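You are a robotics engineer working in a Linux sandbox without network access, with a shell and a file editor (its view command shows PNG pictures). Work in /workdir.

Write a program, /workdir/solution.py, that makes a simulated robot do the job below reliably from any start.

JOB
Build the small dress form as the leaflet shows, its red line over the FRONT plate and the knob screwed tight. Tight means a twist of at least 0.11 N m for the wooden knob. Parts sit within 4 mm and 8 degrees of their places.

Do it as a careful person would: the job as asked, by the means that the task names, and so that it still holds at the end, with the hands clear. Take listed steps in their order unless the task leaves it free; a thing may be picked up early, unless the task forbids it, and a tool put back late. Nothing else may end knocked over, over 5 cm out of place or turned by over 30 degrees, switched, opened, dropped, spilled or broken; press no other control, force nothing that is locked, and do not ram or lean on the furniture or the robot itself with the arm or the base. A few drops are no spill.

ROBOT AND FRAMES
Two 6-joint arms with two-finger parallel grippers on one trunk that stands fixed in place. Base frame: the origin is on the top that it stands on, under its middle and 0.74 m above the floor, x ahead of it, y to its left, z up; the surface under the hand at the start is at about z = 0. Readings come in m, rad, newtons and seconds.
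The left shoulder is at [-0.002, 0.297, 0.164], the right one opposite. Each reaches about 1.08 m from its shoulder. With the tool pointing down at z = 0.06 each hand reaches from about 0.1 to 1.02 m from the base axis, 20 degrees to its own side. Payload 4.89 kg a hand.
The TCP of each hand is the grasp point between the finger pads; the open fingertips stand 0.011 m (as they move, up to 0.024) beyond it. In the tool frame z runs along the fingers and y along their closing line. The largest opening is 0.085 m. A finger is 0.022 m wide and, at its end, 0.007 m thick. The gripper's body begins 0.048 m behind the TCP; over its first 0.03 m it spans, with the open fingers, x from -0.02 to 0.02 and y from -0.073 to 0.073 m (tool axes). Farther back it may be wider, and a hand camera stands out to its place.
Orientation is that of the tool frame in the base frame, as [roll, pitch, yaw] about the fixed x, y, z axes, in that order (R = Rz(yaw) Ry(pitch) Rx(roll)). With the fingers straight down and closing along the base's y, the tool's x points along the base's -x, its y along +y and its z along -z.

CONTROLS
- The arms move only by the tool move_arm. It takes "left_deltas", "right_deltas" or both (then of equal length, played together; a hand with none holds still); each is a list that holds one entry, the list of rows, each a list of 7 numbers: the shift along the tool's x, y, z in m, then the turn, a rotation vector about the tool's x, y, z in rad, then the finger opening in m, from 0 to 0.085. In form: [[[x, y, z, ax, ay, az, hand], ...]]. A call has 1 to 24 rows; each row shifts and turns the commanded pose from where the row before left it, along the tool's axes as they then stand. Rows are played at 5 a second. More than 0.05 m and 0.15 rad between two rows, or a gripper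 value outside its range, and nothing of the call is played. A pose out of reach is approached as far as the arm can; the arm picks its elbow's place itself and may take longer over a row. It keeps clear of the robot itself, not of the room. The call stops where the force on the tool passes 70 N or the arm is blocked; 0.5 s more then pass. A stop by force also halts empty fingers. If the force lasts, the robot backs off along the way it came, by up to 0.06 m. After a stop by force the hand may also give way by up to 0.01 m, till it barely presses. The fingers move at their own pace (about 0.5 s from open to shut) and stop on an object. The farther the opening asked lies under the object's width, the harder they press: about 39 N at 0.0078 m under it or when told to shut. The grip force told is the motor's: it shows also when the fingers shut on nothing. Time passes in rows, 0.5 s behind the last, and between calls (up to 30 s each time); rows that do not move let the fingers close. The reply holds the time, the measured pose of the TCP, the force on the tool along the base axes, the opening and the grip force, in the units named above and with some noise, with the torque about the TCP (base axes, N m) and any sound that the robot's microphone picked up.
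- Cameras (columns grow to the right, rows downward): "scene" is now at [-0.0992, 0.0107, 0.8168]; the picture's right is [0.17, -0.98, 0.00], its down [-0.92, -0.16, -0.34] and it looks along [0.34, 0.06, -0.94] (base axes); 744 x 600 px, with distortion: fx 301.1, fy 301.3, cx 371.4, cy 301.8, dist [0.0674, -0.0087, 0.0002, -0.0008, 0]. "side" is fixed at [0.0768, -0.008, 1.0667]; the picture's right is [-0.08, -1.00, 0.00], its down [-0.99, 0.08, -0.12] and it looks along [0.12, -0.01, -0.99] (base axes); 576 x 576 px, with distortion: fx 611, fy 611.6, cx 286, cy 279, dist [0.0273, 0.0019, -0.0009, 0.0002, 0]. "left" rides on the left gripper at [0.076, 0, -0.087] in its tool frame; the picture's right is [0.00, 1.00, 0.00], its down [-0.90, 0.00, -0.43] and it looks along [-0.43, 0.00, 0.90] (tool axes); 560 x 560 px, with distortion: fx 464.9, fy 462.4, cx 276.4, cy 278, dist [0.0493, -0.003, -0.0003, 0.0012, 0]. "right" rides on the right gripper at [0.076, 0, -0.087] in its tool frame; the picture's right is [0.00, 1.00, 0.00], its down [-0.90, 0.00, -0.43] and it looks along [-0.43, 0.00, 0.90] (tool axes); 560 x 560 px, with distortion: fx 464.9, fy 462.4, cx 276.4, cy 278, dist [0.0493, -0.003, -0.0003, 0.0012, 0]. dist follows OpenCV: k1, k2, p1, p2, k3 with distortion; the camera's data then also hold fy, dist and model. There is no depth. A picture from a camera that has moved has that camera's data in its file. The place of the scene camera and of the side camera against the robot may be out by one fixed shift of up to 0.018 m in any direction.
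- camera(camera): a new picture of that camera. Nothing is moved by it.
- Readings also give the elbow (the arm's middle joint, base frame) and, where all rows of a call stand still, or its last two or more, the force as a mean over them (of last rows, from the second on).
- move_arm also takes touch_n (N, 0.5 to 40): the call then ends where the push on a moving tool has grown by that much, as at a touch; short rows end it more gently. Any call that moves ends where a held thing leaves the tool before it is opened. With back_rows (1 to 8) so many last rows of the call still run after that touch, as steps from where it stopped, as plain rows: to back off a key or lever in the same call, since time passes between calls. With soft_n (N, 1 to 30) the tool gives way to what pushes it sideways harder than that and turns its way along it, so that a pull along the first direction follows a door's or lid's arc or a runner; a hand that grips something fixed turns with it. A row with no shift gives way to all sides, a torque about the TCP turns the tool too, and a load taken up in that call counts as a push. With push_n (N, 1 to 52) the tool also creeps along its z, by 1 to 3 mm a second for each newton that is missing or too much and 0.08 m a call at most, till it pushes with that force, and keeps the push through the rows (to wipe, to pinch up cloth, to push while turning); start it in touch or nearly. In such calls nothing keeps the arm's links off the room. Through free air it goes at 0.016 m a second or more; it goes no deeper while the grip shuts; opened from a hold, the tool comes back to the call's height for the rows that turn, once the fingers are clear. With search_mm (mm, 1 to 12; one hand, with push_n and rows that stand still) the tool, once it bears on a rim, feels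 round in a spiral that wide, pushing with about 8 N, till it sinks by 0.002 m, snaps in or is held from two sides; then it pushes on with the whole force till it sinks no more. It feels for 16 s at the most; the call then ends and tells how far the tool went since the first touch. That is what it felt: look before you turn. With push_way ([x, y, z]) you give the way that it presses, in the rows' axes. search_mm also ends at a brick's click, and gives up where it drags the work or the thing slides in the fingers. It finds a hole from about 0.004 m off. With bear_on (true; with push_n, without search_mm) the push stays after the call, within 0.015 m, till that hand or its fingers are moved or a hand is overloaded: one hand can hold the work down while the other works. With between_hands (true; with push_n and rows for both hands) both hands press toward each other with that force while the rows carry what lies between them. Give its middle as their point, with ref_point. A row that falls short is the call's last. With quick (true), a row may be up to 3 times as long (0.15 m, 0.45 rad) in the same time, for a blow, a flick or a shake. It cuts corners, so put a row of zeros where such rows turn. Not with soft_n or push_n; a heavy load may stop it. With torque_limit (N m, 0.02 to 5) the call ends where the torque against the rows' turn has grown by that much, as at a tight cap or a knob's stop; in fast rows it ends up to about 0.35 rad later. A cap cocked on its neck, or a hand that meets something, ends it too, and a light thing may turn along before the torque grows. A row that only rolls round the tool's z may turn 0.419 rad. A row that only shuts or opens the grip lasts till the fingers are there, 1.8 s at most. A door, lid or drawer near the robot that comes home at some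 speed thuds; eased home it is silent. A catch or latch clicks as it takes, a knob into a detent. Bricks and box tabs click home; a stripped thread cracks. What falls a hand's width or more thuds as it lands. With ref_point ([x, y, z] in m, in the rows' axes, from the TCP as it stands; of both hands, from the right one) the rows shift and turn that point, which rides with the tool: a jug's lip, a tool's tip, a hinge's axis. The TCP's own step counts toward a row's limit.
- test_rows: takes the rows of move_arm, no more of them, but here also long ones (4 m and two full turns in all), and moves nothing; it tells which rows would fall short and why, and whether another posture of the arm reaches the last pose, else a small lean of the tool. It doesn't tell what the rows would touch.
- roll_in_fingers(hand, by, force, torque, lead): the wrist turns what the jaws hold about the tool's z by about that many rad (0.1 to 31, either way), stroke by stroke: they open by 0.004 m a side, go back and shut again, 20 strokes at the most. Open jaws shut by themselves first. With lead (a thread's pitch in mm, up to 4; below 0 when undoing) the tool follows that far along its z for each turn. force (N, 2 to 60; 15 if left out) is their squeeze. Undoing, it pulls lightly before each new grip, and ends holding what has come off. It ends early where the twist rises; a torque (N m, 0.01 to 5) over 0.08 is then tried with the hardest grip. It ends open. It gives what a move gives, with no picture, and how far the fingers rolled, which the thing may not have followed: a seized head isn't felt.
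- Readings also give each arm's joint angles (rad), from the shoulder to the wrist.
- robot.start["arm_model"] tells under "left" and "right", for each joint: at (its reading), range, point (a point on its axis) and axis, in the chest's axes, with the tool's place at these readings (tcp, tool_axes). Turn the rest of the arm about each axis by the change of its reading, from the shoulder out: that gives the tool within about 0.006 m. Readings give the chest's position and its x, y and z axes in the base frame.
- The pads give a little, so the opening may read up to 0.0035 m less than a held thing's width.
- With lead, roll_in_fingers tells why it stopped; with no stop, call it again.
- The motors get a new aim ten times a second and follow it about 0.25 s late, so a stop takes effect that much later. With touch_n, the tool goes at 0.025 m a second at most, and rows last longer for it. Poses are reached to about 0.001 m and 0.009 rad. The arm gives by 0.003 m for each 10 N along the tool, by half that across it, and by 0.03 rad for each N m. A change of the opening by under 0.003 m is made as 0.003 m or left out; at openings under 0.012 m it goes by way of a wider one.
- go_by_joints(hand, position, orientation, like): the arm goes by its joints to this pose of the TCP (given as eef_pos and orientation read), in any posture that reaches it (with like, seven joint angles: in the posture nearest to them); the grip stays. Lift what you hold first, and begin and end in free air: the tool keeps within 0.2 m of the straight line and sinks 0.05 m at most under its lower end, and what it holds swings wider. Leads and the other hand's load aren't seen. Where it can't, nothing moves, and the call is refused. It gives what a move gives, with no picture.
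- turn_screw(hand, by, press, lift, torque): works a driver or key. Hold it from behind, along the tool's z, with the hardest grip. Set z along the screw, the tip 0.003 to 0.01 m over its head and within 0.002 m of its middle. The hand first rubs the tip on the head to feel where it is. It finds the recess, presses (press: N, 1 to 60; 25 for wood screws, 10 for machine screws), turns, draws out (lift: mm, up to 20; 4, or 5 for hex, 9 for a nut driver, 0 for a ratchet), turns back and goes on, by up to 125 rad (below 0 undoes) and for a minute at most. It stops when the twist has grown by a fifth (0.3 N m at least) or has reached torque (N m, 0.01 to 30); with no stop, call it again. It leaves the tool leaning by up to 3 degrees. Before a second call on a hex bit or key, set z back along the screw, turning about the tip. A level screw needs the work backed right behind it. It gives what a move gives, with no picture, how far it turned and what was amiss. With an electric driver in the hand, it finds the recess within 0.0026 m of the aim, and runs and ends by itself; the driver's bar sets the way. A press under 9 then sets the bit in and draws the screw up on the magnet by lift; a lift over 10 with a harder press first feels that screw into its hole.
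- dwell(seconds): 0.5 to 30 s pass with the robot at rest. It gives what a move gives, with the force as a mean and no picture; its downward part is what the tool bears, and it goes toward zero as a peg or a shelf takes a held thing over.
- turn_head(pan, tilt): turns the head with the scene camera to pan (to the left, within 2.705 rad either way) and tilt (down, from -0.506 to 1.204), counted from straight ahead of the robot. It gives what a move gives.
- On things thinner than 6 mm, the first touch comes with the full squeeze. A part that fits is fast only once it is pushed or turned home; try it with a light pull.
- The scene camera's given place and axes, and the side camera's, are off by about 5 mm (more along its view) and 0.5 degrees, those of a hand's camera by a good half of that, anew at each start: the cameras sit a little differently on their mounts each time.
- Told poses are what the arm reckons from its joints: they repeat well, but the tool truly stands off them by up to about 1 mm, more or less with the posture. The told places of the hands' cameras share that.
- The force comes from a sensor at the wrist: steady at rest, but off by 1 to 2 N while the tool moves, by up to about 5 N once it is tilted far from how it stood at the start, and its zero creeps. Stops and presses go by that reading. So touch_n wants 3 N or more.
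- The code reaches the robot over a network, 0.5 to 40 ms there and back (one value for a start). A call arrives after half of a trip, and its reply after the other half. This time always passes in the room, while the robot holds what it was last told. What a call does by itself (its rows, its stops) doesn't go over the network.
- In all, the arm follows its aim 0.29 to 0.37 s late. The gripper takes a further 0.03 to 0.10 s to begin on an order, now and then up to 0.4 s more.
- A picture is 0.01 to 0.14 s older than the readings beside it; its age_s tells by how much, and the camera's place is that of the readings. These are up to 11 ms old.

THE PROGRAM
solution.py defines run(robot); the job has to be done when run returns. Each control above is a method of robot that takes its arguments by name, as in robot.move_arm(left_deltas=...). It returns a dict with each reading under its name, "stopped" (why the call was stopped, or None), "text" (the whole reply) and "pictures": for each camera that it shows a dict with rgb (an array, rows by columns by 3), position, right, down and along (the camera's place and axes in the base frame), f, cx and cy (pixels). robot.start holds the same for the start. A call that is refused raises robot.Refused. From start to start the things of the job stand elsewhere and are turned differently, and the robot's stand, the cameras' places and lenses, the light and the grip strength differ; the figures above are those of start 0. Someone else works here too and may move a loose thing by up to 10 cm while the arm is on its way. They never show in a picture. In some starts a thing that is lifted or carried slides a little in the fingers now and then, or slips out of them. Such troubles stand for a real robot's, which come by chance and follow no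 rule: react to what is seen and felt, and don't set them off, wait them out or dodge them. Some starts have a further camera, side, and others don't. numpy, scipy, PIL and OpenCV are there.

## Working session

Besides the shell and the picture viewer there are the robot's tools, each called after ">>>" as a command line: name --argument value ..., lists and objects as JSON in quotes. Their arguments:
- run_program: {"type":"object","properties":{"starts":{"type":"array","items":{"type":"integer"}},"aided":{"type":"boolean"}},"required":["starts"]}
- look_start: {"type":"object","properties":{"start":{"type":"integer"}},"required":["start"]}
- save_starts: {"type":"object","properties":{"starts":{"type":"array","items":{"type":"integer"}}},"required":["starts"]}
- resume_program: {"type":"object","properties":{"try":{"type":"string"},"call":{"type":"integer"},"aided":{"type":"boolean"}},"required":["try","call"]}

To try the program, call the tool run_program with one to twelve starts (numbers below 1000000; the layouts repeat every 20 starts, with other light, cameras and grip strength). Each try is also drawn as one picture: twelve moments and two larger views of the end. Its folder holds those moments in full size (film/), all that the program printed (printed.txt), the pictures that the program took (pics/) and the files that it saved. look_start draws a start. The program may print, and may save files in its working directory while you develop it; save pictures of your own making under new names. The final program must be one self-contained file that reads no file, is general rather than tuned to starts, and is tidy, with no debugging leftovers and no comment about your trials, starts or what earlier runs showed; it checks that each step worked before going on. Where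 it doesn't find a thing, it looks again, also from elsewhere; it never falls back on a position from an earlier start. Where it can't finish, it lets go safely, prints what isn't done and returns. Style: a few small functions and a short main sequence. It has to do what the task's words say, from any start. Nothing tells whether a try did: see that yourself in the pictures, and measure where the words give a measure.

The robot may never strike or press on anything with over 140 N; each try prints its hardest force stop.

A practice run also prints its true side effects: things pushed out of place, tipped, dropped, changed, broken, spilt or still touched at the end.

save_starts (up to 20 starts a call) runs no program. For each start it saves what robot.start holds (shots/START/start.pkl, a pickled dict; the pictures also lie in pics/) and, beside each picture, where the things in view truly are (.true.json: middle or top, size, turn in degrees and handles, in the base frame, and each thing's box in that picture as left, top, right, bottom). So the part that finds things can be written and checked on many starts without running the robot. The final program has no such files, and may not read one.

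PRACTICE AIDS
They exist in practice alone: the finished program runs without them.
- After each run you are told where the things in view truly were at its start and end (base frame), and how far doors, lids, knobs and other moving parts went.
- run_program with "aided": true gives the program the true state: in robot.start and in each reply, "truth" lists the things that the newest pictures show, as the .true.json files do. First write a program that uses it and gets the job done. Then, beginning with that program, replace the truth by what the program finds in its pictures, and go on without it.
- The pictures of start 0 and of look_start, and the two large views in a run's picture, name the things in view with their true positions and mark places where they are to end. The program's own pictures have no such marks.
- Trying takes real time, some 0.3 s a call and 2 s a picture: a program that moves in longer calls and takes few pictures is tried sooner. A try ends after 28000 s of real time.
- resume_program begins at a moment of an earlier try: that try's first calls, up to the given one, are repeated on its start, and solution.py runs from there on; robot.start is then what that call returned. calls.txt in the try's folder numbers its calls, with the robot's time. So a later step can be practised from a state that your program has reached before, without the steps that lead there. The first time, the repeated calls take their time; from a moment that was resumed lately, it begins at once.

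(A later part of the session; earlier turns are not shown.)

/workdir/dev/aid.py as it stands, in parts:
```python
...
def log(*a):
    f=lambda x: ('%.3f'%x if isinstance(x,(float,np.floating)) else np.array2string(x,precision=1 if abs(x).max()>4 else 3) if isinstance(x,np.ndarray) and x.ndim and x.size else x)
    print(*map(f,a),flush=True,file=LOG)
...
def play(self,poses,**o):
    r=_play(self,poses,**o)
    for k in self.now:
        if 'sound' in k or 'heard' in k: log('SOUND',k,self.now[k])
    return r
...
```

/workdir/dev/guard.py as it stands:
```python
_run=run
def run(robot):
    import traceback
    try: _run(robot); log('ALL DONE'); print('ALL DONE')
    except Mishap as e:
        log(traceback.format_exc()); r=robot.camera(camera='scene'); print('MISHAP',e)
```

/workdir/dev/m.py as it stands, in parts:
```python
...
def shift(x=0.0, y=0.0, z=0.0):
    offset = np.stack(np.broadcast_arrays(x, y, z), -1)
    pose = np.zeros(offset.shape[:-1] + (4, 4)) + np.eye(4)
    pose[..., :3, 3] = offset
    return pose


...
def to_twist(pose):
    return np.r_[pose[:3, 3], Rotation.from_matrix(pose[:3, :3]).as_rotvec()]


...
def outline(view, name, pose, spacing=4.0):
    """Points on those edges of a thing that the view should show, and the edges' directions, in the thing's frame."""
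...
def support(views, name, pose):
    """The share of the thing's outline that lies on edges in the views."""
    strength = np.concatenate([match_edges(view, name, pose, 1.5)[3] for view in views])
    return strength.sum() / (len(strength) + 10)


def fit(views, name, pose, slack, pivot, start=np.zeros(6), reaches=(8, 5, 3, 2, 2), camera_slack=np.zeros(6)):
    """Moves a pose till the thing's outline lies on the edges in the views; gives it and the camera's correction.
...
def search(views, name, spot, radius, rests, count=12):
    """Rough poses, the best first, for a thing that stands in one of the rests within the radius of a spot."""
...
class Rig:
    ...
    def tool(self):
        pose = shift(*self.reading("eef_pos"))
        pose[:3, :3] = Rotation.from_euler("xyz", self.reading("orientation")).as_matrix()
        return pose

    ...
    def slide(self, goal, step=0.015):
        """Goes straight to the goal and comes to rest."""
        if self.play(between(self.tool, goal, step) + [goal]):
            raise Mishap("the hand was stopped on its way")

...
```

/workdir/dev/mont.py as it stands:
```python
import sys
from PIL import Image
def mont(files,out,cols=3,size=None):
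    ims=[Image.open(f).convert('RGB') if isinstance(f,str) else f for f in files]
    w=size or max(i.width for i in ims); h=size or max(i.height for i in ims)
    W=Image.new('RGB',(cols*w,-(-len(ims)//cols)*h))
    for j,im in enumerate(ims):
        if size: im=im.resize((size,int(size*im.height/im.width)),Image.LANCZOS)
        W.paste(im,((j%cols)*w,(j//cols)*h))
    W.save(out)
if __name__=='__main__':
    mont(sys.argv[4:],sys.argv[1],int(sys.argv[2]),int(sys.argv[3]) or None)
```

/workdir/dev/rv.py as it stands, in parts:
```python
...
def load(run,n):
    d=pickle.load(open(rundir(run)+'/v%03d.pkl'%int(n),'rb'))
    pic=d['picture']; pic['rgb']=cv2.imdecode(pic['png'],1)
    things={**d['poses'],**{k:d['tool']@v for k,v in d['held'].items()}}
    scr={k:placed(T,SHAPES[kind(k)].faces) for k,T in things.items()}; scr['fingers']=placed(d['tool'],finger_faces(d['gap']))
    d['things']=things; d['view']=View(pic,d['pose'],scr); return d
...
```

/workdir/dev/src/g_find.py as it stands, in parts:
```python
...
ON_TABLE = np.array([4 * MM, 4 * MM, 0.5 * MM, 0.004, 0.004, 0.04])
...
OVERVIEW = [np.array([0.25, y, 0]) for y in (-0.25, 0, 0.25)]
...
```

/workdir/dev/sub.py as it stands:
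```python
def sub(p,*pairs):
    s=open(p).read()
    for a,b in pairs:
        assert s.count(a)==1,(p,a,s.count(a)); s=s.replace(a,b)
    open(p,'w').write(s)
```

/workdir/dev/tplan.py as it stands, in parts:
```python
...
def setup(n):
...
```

>>> run_program --starts '[0,2,3,5,7,8,10,11,12,13,14,19]' --aided true

```text
start 0: the program crashed; ended at 31 s after 14 calls; force stops 0; side effects: none; picture: runs/013_start0/film.png
truly, at the start (base frame, m): iron foot middle [0.173, 0.028, 0.019], turned -86.0 degrees; square pole middle [0.181, 0.293, 0.131], turned -90.0 degrees; pin dish middle [0.164, 0.19, 0.021], turned -90.0 degrees; wooden column middle [0.069, 0.293, 0.029], turned -90.0 degrees; hip piece middle [0.139, -0.089, 0.033], turned -86.0 degrees; waist piece middle [0.141, -0.192, 0.022], turned -88.0 degrees; bust piece middle [0.28, -0.086, 0.046], turned -86.0 degrees; neck plate middle [0.064, 0.225, 0.013], turned -90.0 degrees; arm middle [0.223, -0.213, 0.083], turned -88.0 degrees; arm middle [0.274, -0.211, 0.083], turned -88.0 degrees; wooden knob middle [0.064, 0.159, 0.022], turned -90.0 degrees; dress form leaflet middle [0.394, 0.0, 0.133], turned -91.0 degrees; body parts board middle [0.19, -0.138, 0.067], turned -88.0 degrees; stand parts board middle [0.119, 0.225, 0.017], turned -90.0 degrees
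truly, at the end (base frame, m): iron foot middle [0.173, 0.028, 0.019], turned -86.0 degrees; square pole middle [0.181, 0.293, 0.131], turned -90.0 degrees; pin dish middle [0.164, 0.19, 0.021], turned -90.0 degrees; wooden column middle [0.069, 0.293, 0.029], turned -90.0 degrees; hip piece middle [0.139, -0.089, 0.033], turned -86.0 degrees; waist piece middle [0.141, -0.192, 0.022], turned -88.0 degrees; bust piece middle [0.28, -0.086, 0.046], turned -86.0 degrees; neck plate middle [0.064, 0.225, 0.013], turned -90.0 degrees; arm middle [0.223, -0.213, 0.083], turned -88.0 degrees; arm middle [0.274, -0.211, 0.083], turned -88.0 degrees; wooden knob middle [0.064, 0.159, 0.022], turned -90.0 degrees
Traceback (most recent call last):
  File "solution.py", line 1312, in run
    try: _run(robot); log('ALL DONE'); print('ALL DONE')
         ~~~~^^^^^^^
  File "solution.py", line 1260, in run
    survey(rig)
    ~~~~~~^^^^^
  File "solution.py", line 1306, in survey
    rig.poses={k:P[k] for k in('foot','leaflet','stand board','body board')}
                 ~^^^
KeyError: 'leaflet'

start 2: the program crashed; ended at 28 s after 14 calls; force stops 0; side effects: none; picture: runs/013_start2/film.png
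truly, at the start (base frame, m): iron foot middle [0.141, -0.008, 0.019], turned -81.0 degrees; square pole middle [0.181, 0.293, 0.131], turned -90.0 degrees; pin dish middle [0.164, 0.19, 0.021], turned -90.0 degrees; wooden column middle [0.069, 0.293, 0.029], turned -90.0 degrees; hip piece middle [0.093, -0.167, 0.033], turned -95.0 degrees; waist piece middle [0.082, -0.271, 0.022], turned -95.0 degrees; bust piece middle [0.187, -0.18, 0.046], turned -96.0 degrees; neck plate middle [0.064, 0.225, 0.013], turned -90.0 degrees; arm middle [0.159, -0.302, 0.083], turned -95.0 degrees; arm middle [0.21, -0.307, 0.083], turned -95.0 degrees; wooden knob middle [0.064, 0.159, 0.022], turned -90.0 degrees; dress form leaflet middle [0.388, 0.001, 0.133], turned -84.0 degrees; body parts board middle [0.138, -0.224, 0.067], turned -95.0 degrees
truly, at the end (base frame, m): iron foot middle [0.141, -0.008, 0.019], turned -81.0 degrees; square pole middle [0.181, 0.293, 0.131], turned -90.0 degrees; pin dish middle [0.164, 0.19, 0.021], turned -90.0 degrees; wooden column middle [0.069, 0.293, 0.029], turned -90.0 degrees; hip piece middle [0.093, -0.167, 0.033], turned -95.0 degrees; waist piece middle [0.082, -0.271, 0.022], turned -95.0 degrees; bust piece middle [0.187, -0.18, 0.046], turned -96.0 degrees; neck plate middle [0.064, 0.225, 0.013], turned -90.0 degrees; arm middle [0.159, -0.302, 0.083], turned -95.0 degrees; arm middle [0.21, -0.307, 0.083], turned -95.0 degrees; wooden knob middle [0.064, 0.159, 0.022], turned -90.0 degrees
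Traceback (most recent call last):
  File "solution.py", line 1312, in run
    try: _run(robot); log('ALL DONE'); print('ALL DONE')
         ~~~~^^^^^^^
  File "solution.py", line 1260, in run
    survey(rig)
    ~~~~~~^^^^^
  File "solution.py", line 1306, in survey
    rig.poses={k:P[k] for k in('foot','leaflet','stand board','body board')}
                 ~^^^
KeyError: 'leaflet'

start 3: the program crashed; ended at 34 s after 14 calls; force stops 0; side effects: none; picture: runs/013_start3/film.png
truly, at the start (base frame, m): iron foot middle [0.146, -0.012, 0.019], turned -80.0 degrees; square pole middle [0.182, 0.293, 0.131], turned -92.0 degrees; pin dish middle [0.162, 0.191, 0.021], turned -92.0 degrees; wooden column middle [0.07, 0.297, 0.029], turned -92.0 degrees; hip piece middle [0.08, -0.184, 0.033], turned -91.0 degrees; waist piece middle [0.076, -0.288, 0.022], turned -91.0 degrees; bust piece middle [0.175, -0.19, 0.046], turned -91.0 degrees; neck plate middle [0.063, 0.229, 0.013], turned -92.0 degrees; arm middle [0.157, -0.314, 0.083], turned -91.0 degrees; arm middle [0.207, -0.315, 0.083], turned -91.0 degrees; wooden knob middle [0.061, 0.163, 0.022], turned -92.0 degrees; dress form leaflet middle [0.409, 0.013, 0.133], turned -101.0 degrees
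truly, at the end (base frame, m): iron foot middle [0.146, -0.012, 0.019], turned -80.0 degrees; square pole middle [0.182, 0.293, 0.131], turned -92.0 degrees; pin dish middle [0.162, 0.191, 0.021], turned -92.0 degrees; wooden column middle [0.07, 0.297, 0.029], turned -92.0 degrees; hip piece middle [0.08, -0.184, 0.033], turned -91.0 degrees; waist piece middle [0.076, -0.288, 0.022], turned -91.0 degrees; bust piece middle [0.175, -0.19, 0.046], turned -91.0 degrees; neck plate middle [0.063, 0.229, 0.013], turned -92.0 degrees; arm middle [0.157, -0.314, 0.083], turned -91.0 degrees; arm middle [0.207, -0.315, 0.083], turned -91.0 degrees; wooden knob middle [0.061, 0.163, 0.022], turned -92.0 degrees
Traceback (most recent call last):
  File "solution.py", line 1312, in run
    try: _run(robot); log('ALL DONE'); print('ALL DONE')
         ~~~~^^^^^^^
  File "solution.py", line 1260, in run
    survey(rig)
    ~~~~~~^^^^^
  File "solution.py", line 1306, in survey
    rig.poses={k:P[k] for k in('foot','leaflet','stand board','body board')}
                 ~^^^
KeyError: 'leaflet'

start 5: the program crashed; ended at 30 s after 14 calls; force stops 0; side effects: none; picture: runs/013_start5/film.png
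truly, at the start (base frame, m): iron foot middle [0.174, 0.019, 0.019], turned -71.0 degrees; square pole middle [0.18, 0.297, 0.131], turned -86.0 degrees; pin dish middle [0.17, 0.193, 0.021], turned -86.0 degrees; wooden column middle [0.068, 0.289, 0.029], turned -86.0 degrees; hip piece middle [0.069, -0.156, 0.033], turned -86.0 degrees; waist piece middle [0.076, -0.259, 0.022], turned -86.0 degrees; bust piece middle [0.164, -0.153, 0.046], turned -86.0 degrees; neck plate middle [0.068, 0.221, 0.013], turned -86.0 degrees; arm middle [0.157, -0.278, 0.083], turned -86.0 degrees; arm middle [0.209, -0.274, 0.083], turned -86.0 degrees; wooden knob middle [0.073, 0.155, 0.022], turned -86.0 degrees; dress form leaflet middle [0.396, -0.018, 0.133], turned -95.0 degrees; body parts board middle [0.124, -0.204, 0.067], turned -85.0 degrees
truly, at the end (base frame, m): iron foot middle [0.174, 0.019, 0.019], turned -71.0 degrees; square pole middle [0.18, 0.297, 0.131], turned -86.0 degrees; pin dish middle [0.17, 0.193, 0.021], turned -86.0 degrees; wooden column middle [0.068, 0.289, 0.029], turned -86.0 degrees; hip piece middle [0.069, -0.156, 0.033], turned -86.0 degrees; waist piece middle [0.076, -0.259, 0.022], turned -86.0 degrees; bust piece middle [0.164, -0.153, 0.046], turned -86.0 degrees; neck plate middle [0.068, 0.221, 0.013], turned -86.0 degrees; arm middle [0.157, -0.278, 0.083], turned -86.0 degrees; arm middle [0.209, -0.274, 0.083], turned -86.0 degrees; wooden knob middle [0.073, 0.155, 0.022], turned -86.0 degrees
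Traceback (most recent call last):
  File "solution.py", line 1312, in run
    try: _run(robot); log('ALL DONE'); print('ALL DONE')
         ~~~~^^^^^^^
  File "solution.py", line 1260, in run
    survey(rig)
    ~~~~~~^^^^^
  File "solution.py", line 1306, in survey
    rig.poses={k:P[k] for k in('foot','leaflet','stand board','body board')}
                 ~^^^
KeyError: 'leaflet'

start 7: the program crashed; ended at 30 s after 14 calls; force stops 0; side effects: none; picture: runs/013_start7/film.png
truly, at the start (base frame, m): iron foot middle [0.169, 0.014, 0.019], turned -76.0 degrees; square pole middle [0.181, 0.293, 0.131], turned -90.0 degrees; pin dish middle [0.164, 0.19, 0.021], turned -90.0 degrees; wooden column middle [0.069, 0.293, 0.029], turned -90.0 degrees; hip piece middle [0.053, -0.177, 0.033], turned -76.0 degrees; waist piece middle [0.077, -0.278, 0.022], turned -76.0 degrees; bust piece middle [0.146, -0.158, 0.046], turned -76.0 degrees; neck plate middle [0.064, 0.225, 0.013], turned -90.0 degrees; arm middle [0.161, -0.282, 0.083], turned -76.0 degrees; arm middle [0.209, -0.27, 0.083], turned -76.0 degrees; wooden knob middle [0.064, 0.159, 0.022], turned -90.0 degrees; dress form leaflet middle [0.365, 0.01, 0.133], turned -92.0 degrees; body parts board middle [0.115, -0.215, 0.067], turned -76.0 degrees
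truly, at the end (base frame, m): iron foot middle [0.169, 0.014, 0.019], turned -76.0 degrees; square pole middle [0.181, 0.293, 0.131], turned -90.0 degrees; pin dish middle [0.164, 0.19, 0.021], turned -90.0 degrees; wooden column middle [0.069, 0.293, 0.029], turned -90.0 degrees; hip piece middle [0.053, -0.177, 0.033], turned -76.0 degrees; waist piece middle [0.077, -0.278, 0.022], turned -76.0 degrees; bust piece middle [0.146, -0.158, 0.046], turned -76.0 degrees; neck plate middle [0.064, 0.225, 0.013], turned -90.0 degrees; arm middle [0.161, -0.282, 0.083], turned -76.0 degrees; arm middle [0.209, -0.27, 0.083], turned -76.0 degrees; wooden knob middle [0.064, 0.159, 0.022], turned -90.0 degrees
Traceback (most recent call last):
  File "solution.py", line 1312, in run
    try: _run(robot); log('ALL DONE'); print('ALL DONE')
         ~~~~^^^^^^^
  File "solution.py", line 1260, in run
    survey(rig)
    ~~~~~~^^^^^
  File "solution.py", line 1306, in survey
    rig.poses={k:P[k] for k in('foot','leaflet','stand board','body board')}
                 ~^^^
KeyError: 'leaflet'

start 8: the program crashed; ended at 32 s after 15 calls; force stops 0; side effects: none; picture: runs/013_start8/film.png
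truly, at the start (base frame, m): iron foot middle [0.146, -0.027, 0.019], turned -79.0 degrees; square pole middle [0.179, 0.298, 0.131], turned -94.0 degrees; pin dish middle [0.154, 0.196, 0.021], turned -94.0 degrees; wooden column middle [0.067, 0.306, 0.029], turned -94.0 degrees; hip piece middle [0.106, -0.187, 0.033], turned -97.0 degrees; waist piece middle [0.092, -0.29, 0.022], turned -99.0 degrees; bust piece middle [0.199, -0.202, 0.046], turned -97.0 degrees; neck plate middle [0.057, 0.238, 0.013], turned -94.0 degrees; arm middle [0.17, -0.324, 0.083], turned -97.0 degrees; arm middle [0.22, -0.329, 0.083], turned -97.0 degrees; wooden knob middle [0.052, 0.173, 0.022], turned -94.0 degrees; dress form leaflet middle [0.396, -0.032, 0.133], turned -103.0 degrees; body parts board middle [0.15, -0.245, 0.067], turned -97.0 degrees
truly, at the end (base frame, m): iron foot middle [0.146, -0.027, 0.019], turned -79.0 degrees; square pole middle [0.179, 0.298, 0.131], turned -94.0 degrees; pin dish middle [0.154, 0.196, 0.021], turned -94.0 degrees; wooden column middle [0.067, 0.306, 0.029], turned -94.0 degrees; hip piece middle [0.106, -0.187, 0.033], turned -97.0 degrees; waist piece middle [0.092, -0.29, 0.022], turned -99.0 degrees; bust piece middle [0.199, -0.202, 0.046], turned -97.0 degrees; neck plate middle [0.057, 0.238, 0.013], turned -94.0 degrees; arm middle [0.17, -0.324, 0.083], turned -97.0 degrees; arm middle [0.22, -0.329, 0.083], turned -97.0 degrees; wooden knob middle [0.052, 0.173, 0.022], turned -94.0 degrees
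Traceback (most recent call last):
  File "solution.py", line 1312, in run
    try: _run(robot); log('ALL DONE'); print('ALL DONE')
         ~~~~^^^^^^^
  File "solution.py", line 1260, in run
    survey(rig)
    ~~~~~~^^^^^
  File "solution.py", line 1306, in survey
    rig.poses={k:P[k] for k in('foot','leaflet','stand board','body board')}
                 ~^^^
KeyError: 'leaflet'

start 10: the program crashed; ended at 29 s after 14 calls; force stops 0; side effects: none; picture: runs/013_start10/film.png
truly, at the start (base frame, m): iron foot middle [0.168, 0.003, 0.019], turned -105.0 degrees; square pole middle [0.182, 0.291, 0.131], turned -89.0 degrees; pin dish middle [0.167, 0.188, 0.021], turned -89.0 degrees; wooden column middle [0.07, 0.289, 0.029], turned -89.0 degrees; hip piece middle [0.086, -0.154, 0.033], turned -90.0 degrees; waist piece middle [0.087, -0.258, 0.022], turned -88.0 degrees; bust piece middle [0.181, -0.156, 0.046], turned -89.0 degrees; neck plate middle [0.066, 0.221, 0.013], turned -89.0 degrees; arm middle [0.169, -0.281, 0.083], turned -88.0 degrees; arm middle [0.218, -0.279, 0.083], turned -88.0 degrees; wooden knob middle [0.067, 0.155, 0.022], turned -89.0 degrees; dress form leaflet middle [0.403, -0.035, 0.133], turned -79.0 degrees; body parts board middle [0.137, -0.205, 0.067], turned -88.0 degrees
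truly, at the end (base frame, m): iron foot middle [0.168, 0.003, 0.019], turned -105.0 degrees; square pole middle [0.182, 0.291, 0.131], turned -89.0 degrees; pin dish middle [0.167, 0.188, 0.021], turned -89.0 degrees; wooden column middle [0.07, 0.289, 0.029], turned -89.0 degrees; hip piece middle [0.086, -0.154, 0.033], turned -90.0 degrees; waist piece middle [0.087, -0.258, 0.022], turned -88.0 degrees; bust piece middle [0.181, -0.156, 0.046], turned -89.0 degrees; neck plate middle [0.066, 0.221, 0.013], turned -89.0 degrees; arm middle [0.169, -0.281, 0.083], turned -88.0 degrees; arm middle [0.218, -0.279, 0.083], turned -88.0 degrees; wooden knob middle [0.067, 0.155, 0.022], turned -89.0 degrees
Traceback (most recent call last):
  File "solution.py", line 1312, in run
    try: _run(robot); log('ALL DONE'); print('ALL DONE')
         ~~~~^^^^^^^
  File "solution.py", line 1260, in run
    survey(rig)
    ~~~~~~^^^^^
  File "solution.py", line 1306, in survey
    rig.poses={k:P[k] for k in('foot','leaflet','stand board','body board')}
                 ~^^^
KeyError: 'leaflet'

start 11: the program crashed; ended at 32 s after 14 calls; force stops 0; side effects: none; picture: runs/013_start11/film.png
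truly, at the start (base frame, m): iron foot middle [0.138, 0.028, 0.019], turned -88.0 degrees; square pole middle [0.181, 0.293, 0.131], turned -90.0 degrees; pin dish middle [0.164, 0.19, 0.021], turned -90.0 degrees; wooden column middle [0.069, 0.293, 0.029], turned -90.0 degrees; hip piece middle [0.105, -0.16, 0.033], turned -92.0 degrees; waist piece middle [0.101, -0.265, 0.022], turned -92.0 degrees; bust piece middle [0.2, -0.167, 0.046], turned -92.0 degrees; neck plate middle [0.064, 0.225, 0.013], turned -90.0 degrees; arm middle [0.179, -0.291, 0.083], turned -92.0 degrees; arm middle [0.23, -0.292, 0.083], turned -92.0 degrees; wooden knob middle [0.064, 0.159, 0.022], turned -90.0 degrees; dress form leaflet middle [0.39, -0.013, 0.133], turned -86.0 degrees; body parts board middle [0.154, -0.214, 0.067], turned -92.0 degrees
truly, at the end (base frame, m): iron foot middle [0.138, 0.028, 0.019], turned -88.0 degrees; square pole middle [0.181, 0.293, 0.131], turned -90.0 degrees; pin dish middle [0.164, 0.19, 0.021], turned -90.0 degrees; wooden column middle [0.069, 0.293, 0.029], turned -90.0 degrees; hip piece middle [0.105, -0.16, 0.033], turned -92.0 degrees; waist piece middle [0.101, -0.265, 0.022], turned -92.0 degrees; bust piece middle [0.2, -0.167, 0.046], turned -92.0 degrees; neck plate middle [0.064, 0.225, 0.013], turned -90.0 degrees; arm middle [0.179, -0.291, 0.083], turned -92.0 degrees; arm middle [0.23, -0.292, 0.083], turned -92.0 degrees; wooden knob middle [0.064, 0.159, 0.022], turned -90.0 degrees
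Traceback (most recent call last):
  File "solution.py", line 1312, in run
    try: _run(robot); log('ALL DONE'); print('ALL DONE')
         ~~~~^^^^^^^
  File "solution.py", line 1260, in run
    survey(rig)
    ~~~~~~^^^^^
  File "solution.py", line 1306, in survey
    rig.poses={k:P[k] for k in('foot','leaflet','stand board','body board')}
                 ~^^^
KeyError: 'leaflet'

start 12: the program crashed; ended at 33 s after 14 calls; force stops 0; side effects: none; picture: runs/013_start12/film.png
truly, at the start (base frame, m): iron foot middle [0.162, -0.038, 0.019], turned -86.0 degrees; square pole middle [0.182, 0.291, 0.131], turned -90.0 degrees; pin dish middle [0.164, 0.188, 0.021], turned -90.0 degrees; wooden column middle [0.07, 0.292, 0.029], turned -90.0 degrees; hip piece middle [0.073, -0.176, 0.033], turned -89.0 degrees; waist piece middle [0.074, -0.28, 0.022], turned -89.0 degrees; bust piece middle [0.168, -0.178, 0.046], turned -88.0 degrees; neck plate middle [0.064, 0.224, 0.013], turned -90.0 degrees; arm middle [0.155, -0.302, 0.083], turned -88.0 degrees; arm middle [0.205, -0.301, 0.083], turned -88.0 degrees; wooden knob middle [0.064, 0.158, 0.022], turned -90.0 degrees; dress form leaflet middle [0.375, -0.037, 0.133], turned -82.0 degrees
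truly, at the end (base frame, m): iron foot middle [0.162, -0.038, 0.019], turned -86.0 degrees; square pole middle [0.182, 0.291, 0.131], turned -90.0 degrees; pin dish middle [0.164, 0.188, 0.021], turned -90.0 degrees; wooden column middle [0.07, 0.292, 0.029], turned -90.0 degrees; hip piece middle [0.073, -0.176, 0.033], turned -89.0 degrees; waist piece middle [0.074, -0.28, 0.022], turned -89.0 degrees; bust piece middle [0.168, -0.178, 0.046], turned -88.0 degrees; neck plate middle [0.064, 0.224, 0.013], turned -90.0 degrees; arm middle [0.155, -0.302, 0.083], turned -88.0 degrees; arm middle [0.205, -0.301, 0.083], turned -88.0 degrees; wooden knob middle [0.064, 0.158, 0.022], turned -90.0 degrees
Traceback (most recent call last):
  File "solution.py", line 1312, in run
    try: _run(robot); log('ALL DONE'); print('ALL DONE')
         ~~~~^^^^^^^
  File "solution.py", line 1260, in run
    survey(rig)
    ~~~~~~^^^^^
  File "solution.py", line 1306, in survey
    rig.poses={k:P[k] for k in('foot','leaflet','stand board','body board')}
                 ~^^^
KeyError: 'leaflet'

start 13: the program crashed; ended at 31 s after 14 calls; force stops 0; side effects: none; picture: runs/013_start13/film.png
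truly, at the start (base frame, m): iron foot middle [0.151, -0.006, 0.019], turned -118.0 degrees; square pole middle [0.182, 0.303, 0.131], turned -90.0 degrees; pin dish middle [0.166, 0.2, 0.021], turned -90.0 degrees; hip piece middle [0.25, -0.274, 0.033], turned -63.0 degrees; waist piece middle [0.296, -0.367, 0.022], turned -63.0 degrees; bust piece middle [0.337, -0.234, 0.046], turned -62.0 degrees; neck plate middle [0.066, 0.234, 0.013], turned -90.0 degrees; arm middle [0.378, -0.352, 0.083], turned -63.0 degrees; arm middle [0.422, -0.33, 0.083], turned -63.0 degrees; wooden knob middle [0.066, 0.168, 0.022], turned -90.0 degrees; body parts board middle [0.318, -0.297, 0.067], turned -63.0 degrees; dress form leaflet middle [0.417, 0.046, 0.133], turned -77.0 degrees
truly, at the end (base frame, m): iron foot middle [0.151, -0.006, 0.019], turned -118.0 degrees; square pole middle [0.182, 0.303, 0.131], turned -90.0 degrees; pin dish middle [0.166, 0.2, 0.021], turned -90.0 degrees; wooden column middle [0.07, 0.302, 0.029], turned -90.0 degrees; hip piece middle [0.25, -0.274, 0.033], turned -63.0 degrees; waist piece middle [0.296, -0.367, 0.022], turned -63.0 degrees; bust piece middle [0.337, -0.234, 0.046], turned -62.0 degrees; neck plate middle [0.066, 0.234, 0.013], turned -90.0 degrees; arm middle [0.378, -0.352, 0.083], turned -63.0 degrees; arm middle [0.422, -0.33, 0.083], turned -63.0 degrees; wooden knob middle [0.066, 0.168, 0.022], turned -90.0 degrees
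Traceback (most recent call last):
  File "solution.py", line 1312, in run
    try: _run(robot); log('ALL DONE'); print('ALL DONE')
         ~~~~^^^^^^^
  File "solution.py", line 1260, in run
    survey(rig)
    ~~~~~~^^^^^
  File "solution.py", line 1306, in survey
    rig.poses={k:P[k] for k in('foot','leaflet','stand board','body board')}
                 ~^^^
KeyError: 'leaflet'

start 14: the program crashed; ended at 32 s after 15 calls; force stops 0; side effects: none; picture: runs/013_start14/film.png
truly, at the start (base frame, m): iron foot middle [0.158, -0.026, 0.019], turned -107.0 degrees; square pole middle [0.181, 0.293, 0.131], turned -90.0 degrees; pin dish middle [0.164, 0.19, 0.021], turned -90.0 degrees; wooden column middle [0.069, 0.293, 0.029], turned -90.0 degrees; hip piece middle [0.073, -0.176, 0.033], turned -89.0 degrees; waist piece middle [0.074, -0.28, 0.022], turned -89.0 degrees; bust piece middle [0.168, -0.178, 0.046], turned -88.0 degrees; neck plate middle [0.064, 0.225, 0.013], turned -90.0 degrees; arm middle [0.156, -0.302, 0.083], turned -88.0 degrees; arm middle [0.206, -0.3, 0.083], turned -88.0 degrees; wooden knob middle [0.064, 0.159, 0.022], turned -90.0 degrees; dress form leaflet middle [0.412, 0.006, 0.133], turned -97.0 degrees; body parts board middle [0.125, -0.227, 0.067], turned -88.0 degrees
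truly, at the end (base frame, m): iron foot middle [0.158, -0.026, 0.019], turned -107.0 degrees; square pole middle [0.181, 0.293, 0.131], turned -90.0 degrees; pin dish middle [0.164, 0.19, 0.021], turned -90.0 degrees; wooden column middle [0.069, 0.293, 0.029], turned -90.0 degrees; hip piece middle [0.073, -0.176, 0.033], turned -89.0 degrees; waist piece middle [0.074, -0.28, 0.022], turned -89.0 degrees; bust piece middle [0.168, -0.178, 0.046], turned -88.0 degrees; neck plate middle [0.064, 0.225, 0.013], turned -90.0 degrees; arm middle [0.156, -0.302, 0.083], turned -88.0 degrees; arm middle [0.206, -0.3, 0.083], turned -88.0 degrees; wooden knob middle [0.064, 0.159, 0.022], turned -90.0 degrees
Traceback (most recent call last):
  File "solution.py", line 1312, in run
    try: _run(robot); log('ALL DONE'); print('ALL DONE')
         ~~~~^^^^^^^
  File "solution.py", line 1260, in run
    survey(rig)
    ~~~~~~^^^^^
  File "solution.py", line 1306, in survey
    rig.poses={k:P[k] for k in('foot','leaflet','stand board','body board')}
                 ~^^^
KeyError: 'leaflet'

start 19: the program ran to its end; ended at 10 s after 5 calls; force stops 0; side effects: none; picture: runs/013_start19/film.png
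truly, at the start (base frame, m): iron foot middle [0.182, 0.011, 0.019], turned -113.0 degrees; square pole middle [0.231, 0.293, 0.131], turned -90.0 degrees; pin dish middle [0.214, 0.19, 0.021], turned -90.0 degrees; wooden column middle [0.119, 0.293, 0.029], turned -90.0 degrees; hip piece middle [0.109, -0.16, 0.033], turned -101.0 degrees; waist piece middle [0.087, -0.262, 0.022], turned -101.0 degrees; bust piece middle [0.202, -0.183, 0.046], turned -101.0 degrees; neck plate middle [0.114, 0.225, 0.013], turned -90.0 degrees; arm middle [0.161, -0.302, 0.083], turned -101.0 degrees; arm middle [0.21, -0.311, 0.083], turned -101.0 degrees; wooden knob middle [0.114, 0.159, 0.022], turned -90.0 degrees; dress form leaflet middle [0.454, 0.028, 0.133], turned -98.0 degrees
truly, at the end (base frame, m): iron foot middle [0.182, 0.011, 0.019], turned -113.0 degrees; square pole middle [0.231, 0.293, 0.131], turned -90.0 degrees; pin dish middle [0.214, 0.19, 0.021], turned -90.0 degrees; wooden column middle [0.119, 0.293, 0.029], turned -90.0 degrees; hip piece middle [0.109, -0.16, 0.033], turned -101.0 degrees; waist piece middle [0.087, -0.262, 0.022], turned -101.0 degrees; bust piece middle [0.202, -0.183, 0.046], turned -101.0 degrees; neck plate middle [0.114, 0.225, 0.013], turned -90.0 degrees; arm middle [0.161, -0.302, 0.083], turned -101.0 degrees; arm middle [0.21, -0.311, 0.083], turned -101.0 degrees; wooden knob middle [0.114, 0.159, 0.022], turned -90.0 degrees; dress form leaflet middle [0.454, 0.028, 0.133], turned -98.0 degrees
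MISHAP the hand was stopped on its way
```

```bash
cd /workdir/dev; cut -c1-260 ../runs/013_start19/calls.txt; cat ../runs/013_start19/log.txt | tail -12; ls ../runs/013_start0; python3 - <<'E'
import sys; sys.argv=['x']
from rv import *
ims=[Image.fromarray(load(f'13.{s}',n)['picture']['rgb']) for s in (0,13,7) for n in (3,2,1)]
mont(ims,'../pics/a.png',3,430)
E
```

```text
1 1.2 s move_arm
2 3.3 s move_arm
3 8.1 s move_arm
4 10.1 s move_arm
5 10.1 s camera
    try: _run(robot); log('ALL DONE'); print('ALL DONE')
         ~~~~^^^^^^^
  File "solution.py", line 1259, in run
    clear_the_view(rig)
    ~~~~~~~~~~~~~~^^^^^
  File "solution.py", line 1047, in clear_the_view
    rig.slide(shift(z=max(0.295 - rig.tool[2, 3], 0)) @ rig.tool)
    ~~~~~~~~~^^^^^^^^^^^^^^^^^^^^^^^^^^^^^^^^^^^^^^^^^^^^^^^^^^^^
  File "solution.py", line 689, in slide
    raise Mishap("the hand was stopped on its way")
<run_path>.Mishap: the hand was stopped on its way

calls.txt
film
film.png
log.txt
pics
printed.txt
solution.py
v001.pkl
v002.pkl
v003.pkl
```

View /workdir/pics/a.png

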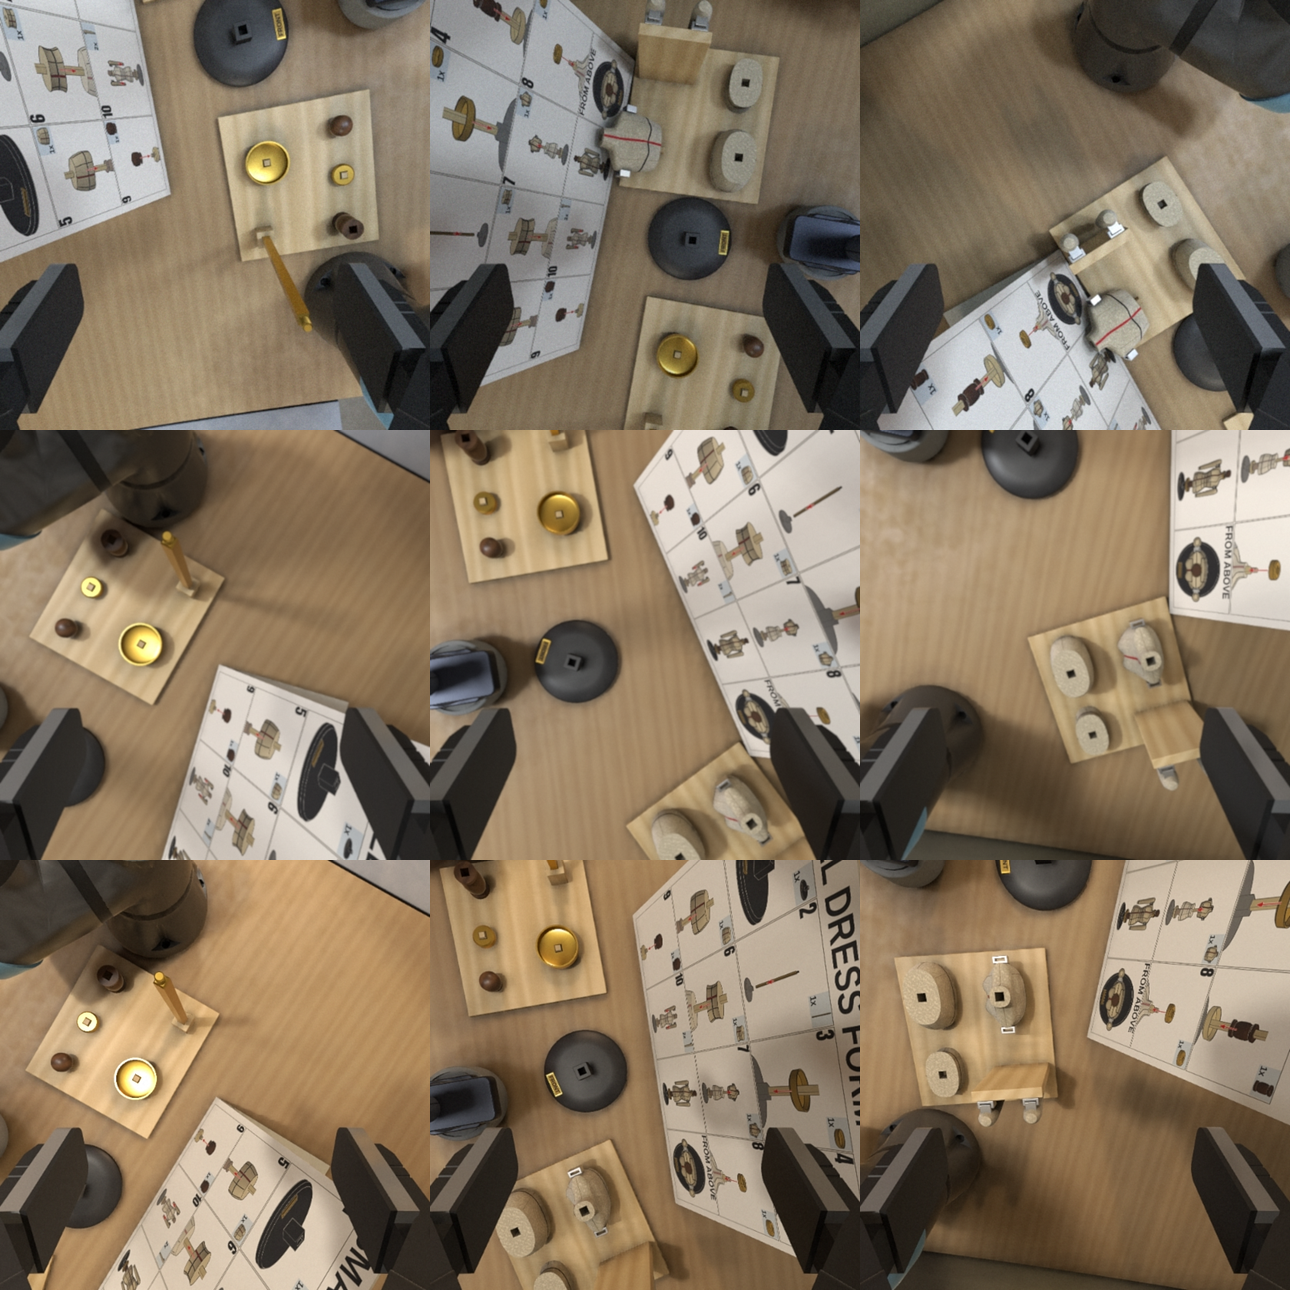

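```bash
cd /workdir/dev; ls ../runs/013_start19/pics ../runs/013_start19/film; python3 mont.py ../pics/a.png 2 700 ../runs/013_start19/pics/*scene.png $(ls ../runs/013_start19/film/*.png | tail -1)
```

```text
../runs/013_start19/film:
00_0s.png
01_0s.png
02_8s.png
03_8s.png
04_8s.png
05_8s.png
06_10s.png
07_10s.png
08_10s.png
09_10s.png
10_10s.png
11_10s.png

../runs/013_start19/pics:
000_left.json
000_left.png
000_right.json
000_right.png
000_scene.json
000_scene.png
000_side.json
000_side.png
006_scene.json
006_scene.png
```

View /workdir/pics/a.png

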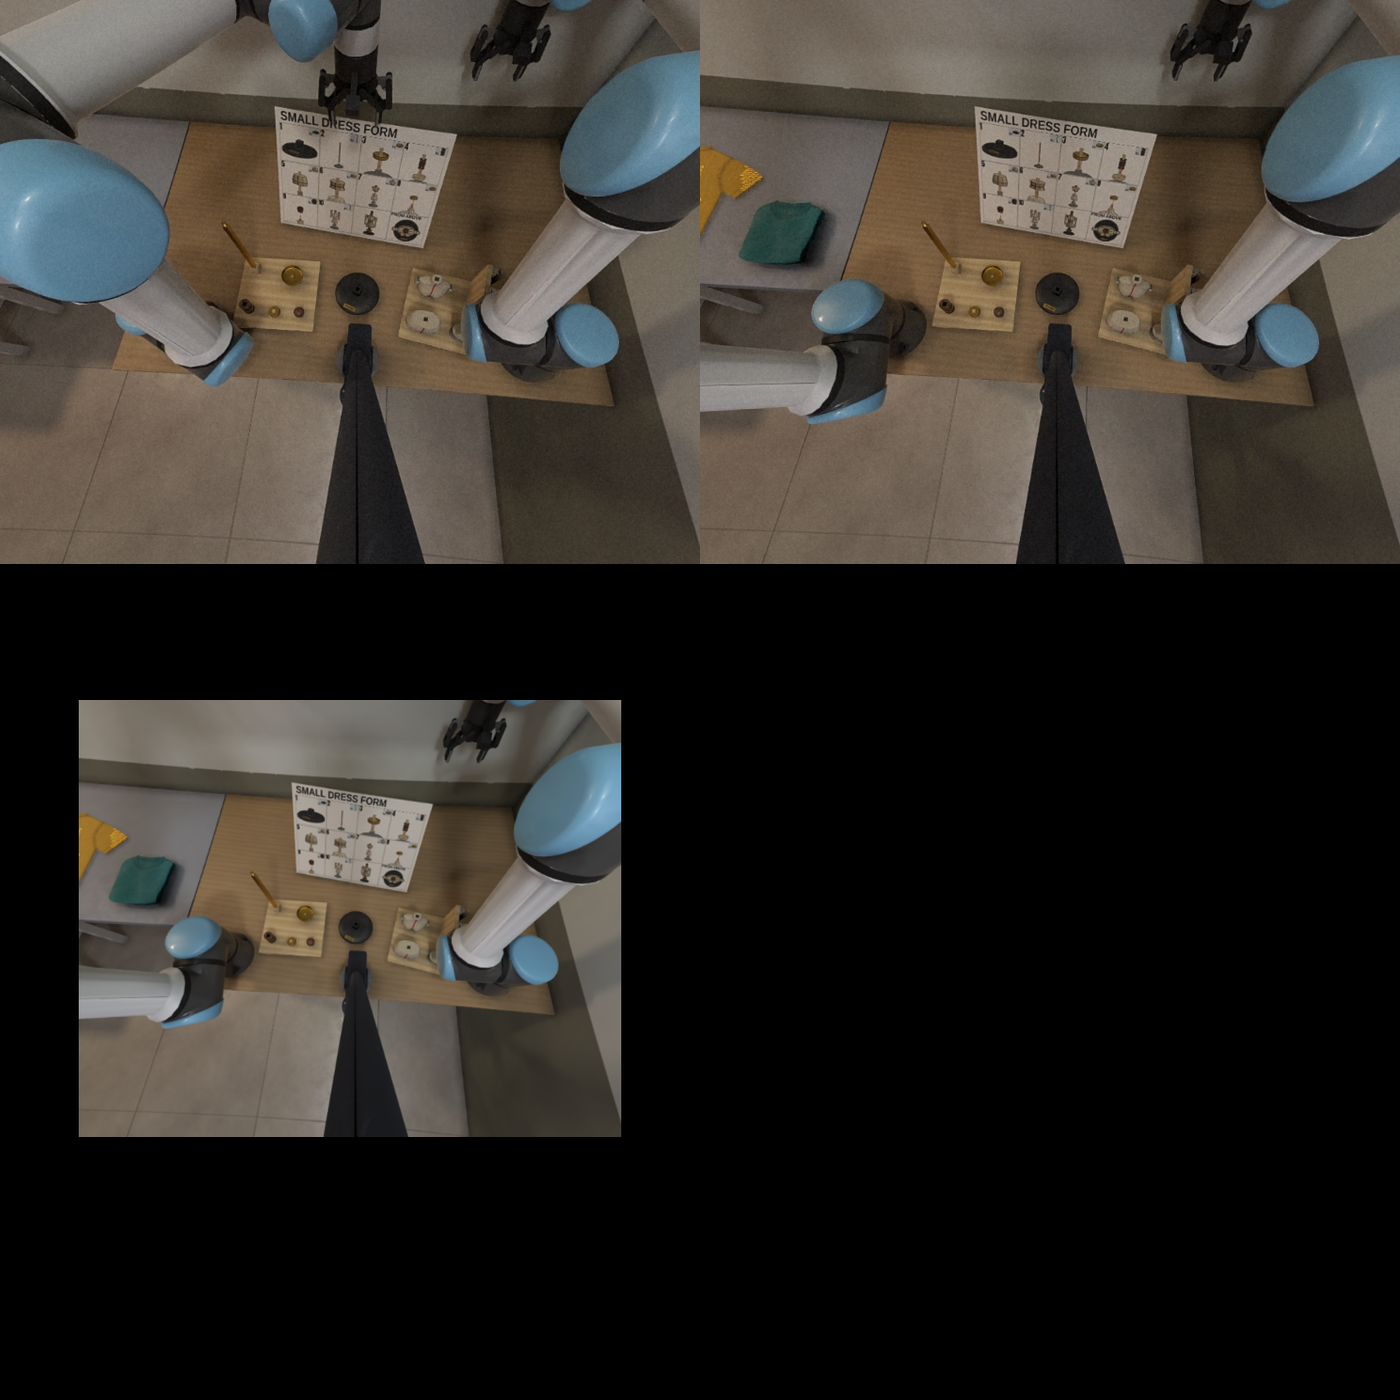

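```bash
cd /workdir/dev; export OMP_NUM_THREADS=1; python3 - <<'E'
from sub import sub
sub('src/g_find.py',('''        rig.slide(shift(z=max(0.295 - rig.tool[2, 3], 0)) @ rig.tool)
        rig.slide(shift(x=min(0.33 - rig.tool[0, 3], 0)) @ rig.tool, 0.025)
''','''        for x in (0.58, 0.33):
            rig.slide(shift(min(x - rig.tool[0, 3], 0), 0, max(0.295 - rig.tool[2, 3], 0)) @ rig.tool, 0.02)
'''))
sub('aid.py',("    for k in self.now:\n","    if r: log('stopped:',r)\n    for k in self.now:\n"))
E
./mk.sh guard.py; cat > t15.py <<'E'
import sys; A=sys.argv[1:]; sys.argv=['x']
from rv import *
from tplan import setup
for s in A:
    views=[load(f'13.{s}',n)['view'] for n in (1,2,3)]; P=setup(int(s)).poses
    for name in ('leaflet','full stand board','full body board','foot'):
        t=time.time(); T=P[name.replace('full ','')]; out=[]
        for view,spot in zip(views,OVERVIEW):
            for pose in search([view],name,spot,0.2,[np.eye(4)],3):
                f=fit(views,name,pose,3*ON_TABLE*[1,1,0,0,0,1],pose,reaches=(14,9,6,4,2.5,2))[0]; e=to_twist(inv(T)@f)
                out.append((support(views,name,f),norm(e[:2])*1000,np.degrees(e[5]),sum(len(outline(v,name,f)[0]) for v in views)))
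        out.sort(reverse=True)
        good=[o for o in out if o[1]<12 and (abs(o[2])<5 or name=='foot')]; bad=[o for o in out if o not in good]
        print(s,name[:10].ljust(10),'good',len(good),'%.2f %.1fmm %.0fdeg n%d'%good[0] if good else '','| bad','%.2f %.0fmm %.0fdeg n%d'%bad[0] if bad else '','%.0fs'%(time.time()-t),flush=True)
E
(python3 t15.py 0 2 3 5 7 > o1.txt 2>&1 &); python3 t15.py 8 10 11 12 13 14; cat o1.txt
```

```text
8 leaflet    good 0  | bad 0.42 303mm -77deg n459 2s
8 full stand good 3 0.86 5.2mm -1deg n1138 | bad 0.49 476mm -3deg n1064 5s
8 full body  good 3 0.77 5.6mm -0deg n1208 | bad 0.39 486mm 3deg n1528 5s
8 foot       good 3 0.84 5.5mm 1deg n415 | bad 0.44 220mm -31deg n298 2s
10 leaflet    good 0  | bad 0.39 321mm 1deg n991 2s
10 full stand good 3 0.90 3.1mm 0deg n1225 | bad 0.52 431mm 1deg n1160 5s
10 full body  good 2 0.85 3.3mm -0deg n1320 | bad 0.54 425mm 179deg n1484 5s
10 foot       good 3 0.92 3.3mm 2deg n276 | bad 0.58 317mm 13deg n216 2s
11 leaflet    good 0  | bad 0.42 12mm 178deg n1172 2s
11 full stand good 3 0.88 1.7mm 0deg n1215 | bad 0.56 442mm -1deg n1116 5s
11 full body  good 3 0.92 2.8mm 1deg n1238 | bad 0.44 432mm 92deg n1436 5s
11 foot       good 3 0.92 3.5mm 1deg n217 | bad 0.60 312mm 176deg n235 2s
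12 leaflet    good 0  | bad 0.38 280mm -25deg n932 2s
12 full stand good 3 0.91 3.5mm 0deg n1102 | bad 0.60 452mm -179deg n1238 4s
12 full body  good 3 0.86 2.4mm 0deg n1396 | bad 0.52 448mm 178deg n1334 4s
12 foot       good 3 0.90 4.0mm -1deg n227 | bad 0.59 455mm 144deg n53 2s
13 leaflet    good 0  | bad 0.28 183mm 8deg n1270 2s
13 full stand good 3 0.90 2.5mm 0deg n1169 | bad 0.46 570mm 27deg n1007 5s
13 full body  good 3 0.80 2.5mm -0deg n1033 | bad 0.50 566mm 153deg n1447 5s
13 foot       good 3 0.91 2.7mm -1deg n275 | bad 0.43 299mm 23deg n244 2s
14 leaflet    good 0  | bad 0.38 34mm -176deg n934 2s
14 full stand good 3 0.98 2.7mm 0deg n1204 | bad 0.62 449mm 2deg n1134 4s
14 full body  good 2 0.94 3.0mm -0deg n1299 | bad 0.59 6mm -5deg n1283 5s
14 foot       good 3 0.96 2.6mm 1deg n311 | bad 0.60 237mm 20deg n282 1s
0 leaflet    good 0  | bad 0.42 124mm 178deg n1402 2s
0 full stand good 3 0.94 5.0mm 0deg n1110 | bad 0.51 375mm -178deg n1218 4s
0 full body  good 2 0.70 5.9mm 0deg n1437 | bad 0.56 16mm 0deg n1437 5s
0 foot       good 3 0.93 5.6mm -1deg n331 | bad 0.50 195mm 164deg n296 2s
2 leaflet    good 0  | bad 0.52 337mm -95deg n452 2s
2 full stand good 3 0.81 6.2mm 0deg n1187 | bad 0.51 443mm -5deg n1082 5s
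2 full body  good 2 0.83 6.1mm 0deg n1220 | bad 0.53 454mm -175deg n1469 8s
2 foot       good 3 0.88 6.3mm -0deg n259 | bad 0.60 274mm 1deg n272 3s
3 leaflet    good 0  | bad 0.33 20mm -173deg n1000 2s
3 full stand good 3 0.91 3.5mm 1deg n1077 | bad 0.49 464mm -89deg n1151 5s
3 full body  good 3 0.87 3.9mm 1deg n1370 | bad 0.48 461mm 180deg n1300 5s
3 foot       good 3 0.92 3.7mm -1deg n225 | bad 0.53 224mm -7deg n299 2s
5 leaflet    good 0  | bad 0.34 190mm -0deg n1360 2s
5 full stand good 3 0.92 3.5mm 0deg n1174 | bad 0.57 427mm -179deg n1147 5s
5 full body  good 3 0.78 3.5mm -0deg n1352 | bad 0.52 431mm 179deg n1451 5s
5 foot       good 3 0.89 3.9mm -2deg n244 | bad 0.46 260mm 154deg n263 2s
7 leaflet    good 0  | bad 0.46 331mm -88deg n452 2s
7 full stand good 3 0.93 3.3mm 0deg n1186 | bad 0.60 437mm -166deg n1104 4s
7 full body  good 3 0.86 3.2mm 0deg n1290 | bad 0.40 439mm 76deg n1394 5s
7 foot       good 3 0.95 3.6mm -2deg n243 | bad 0.44 171mm -97deg n309 2s
```

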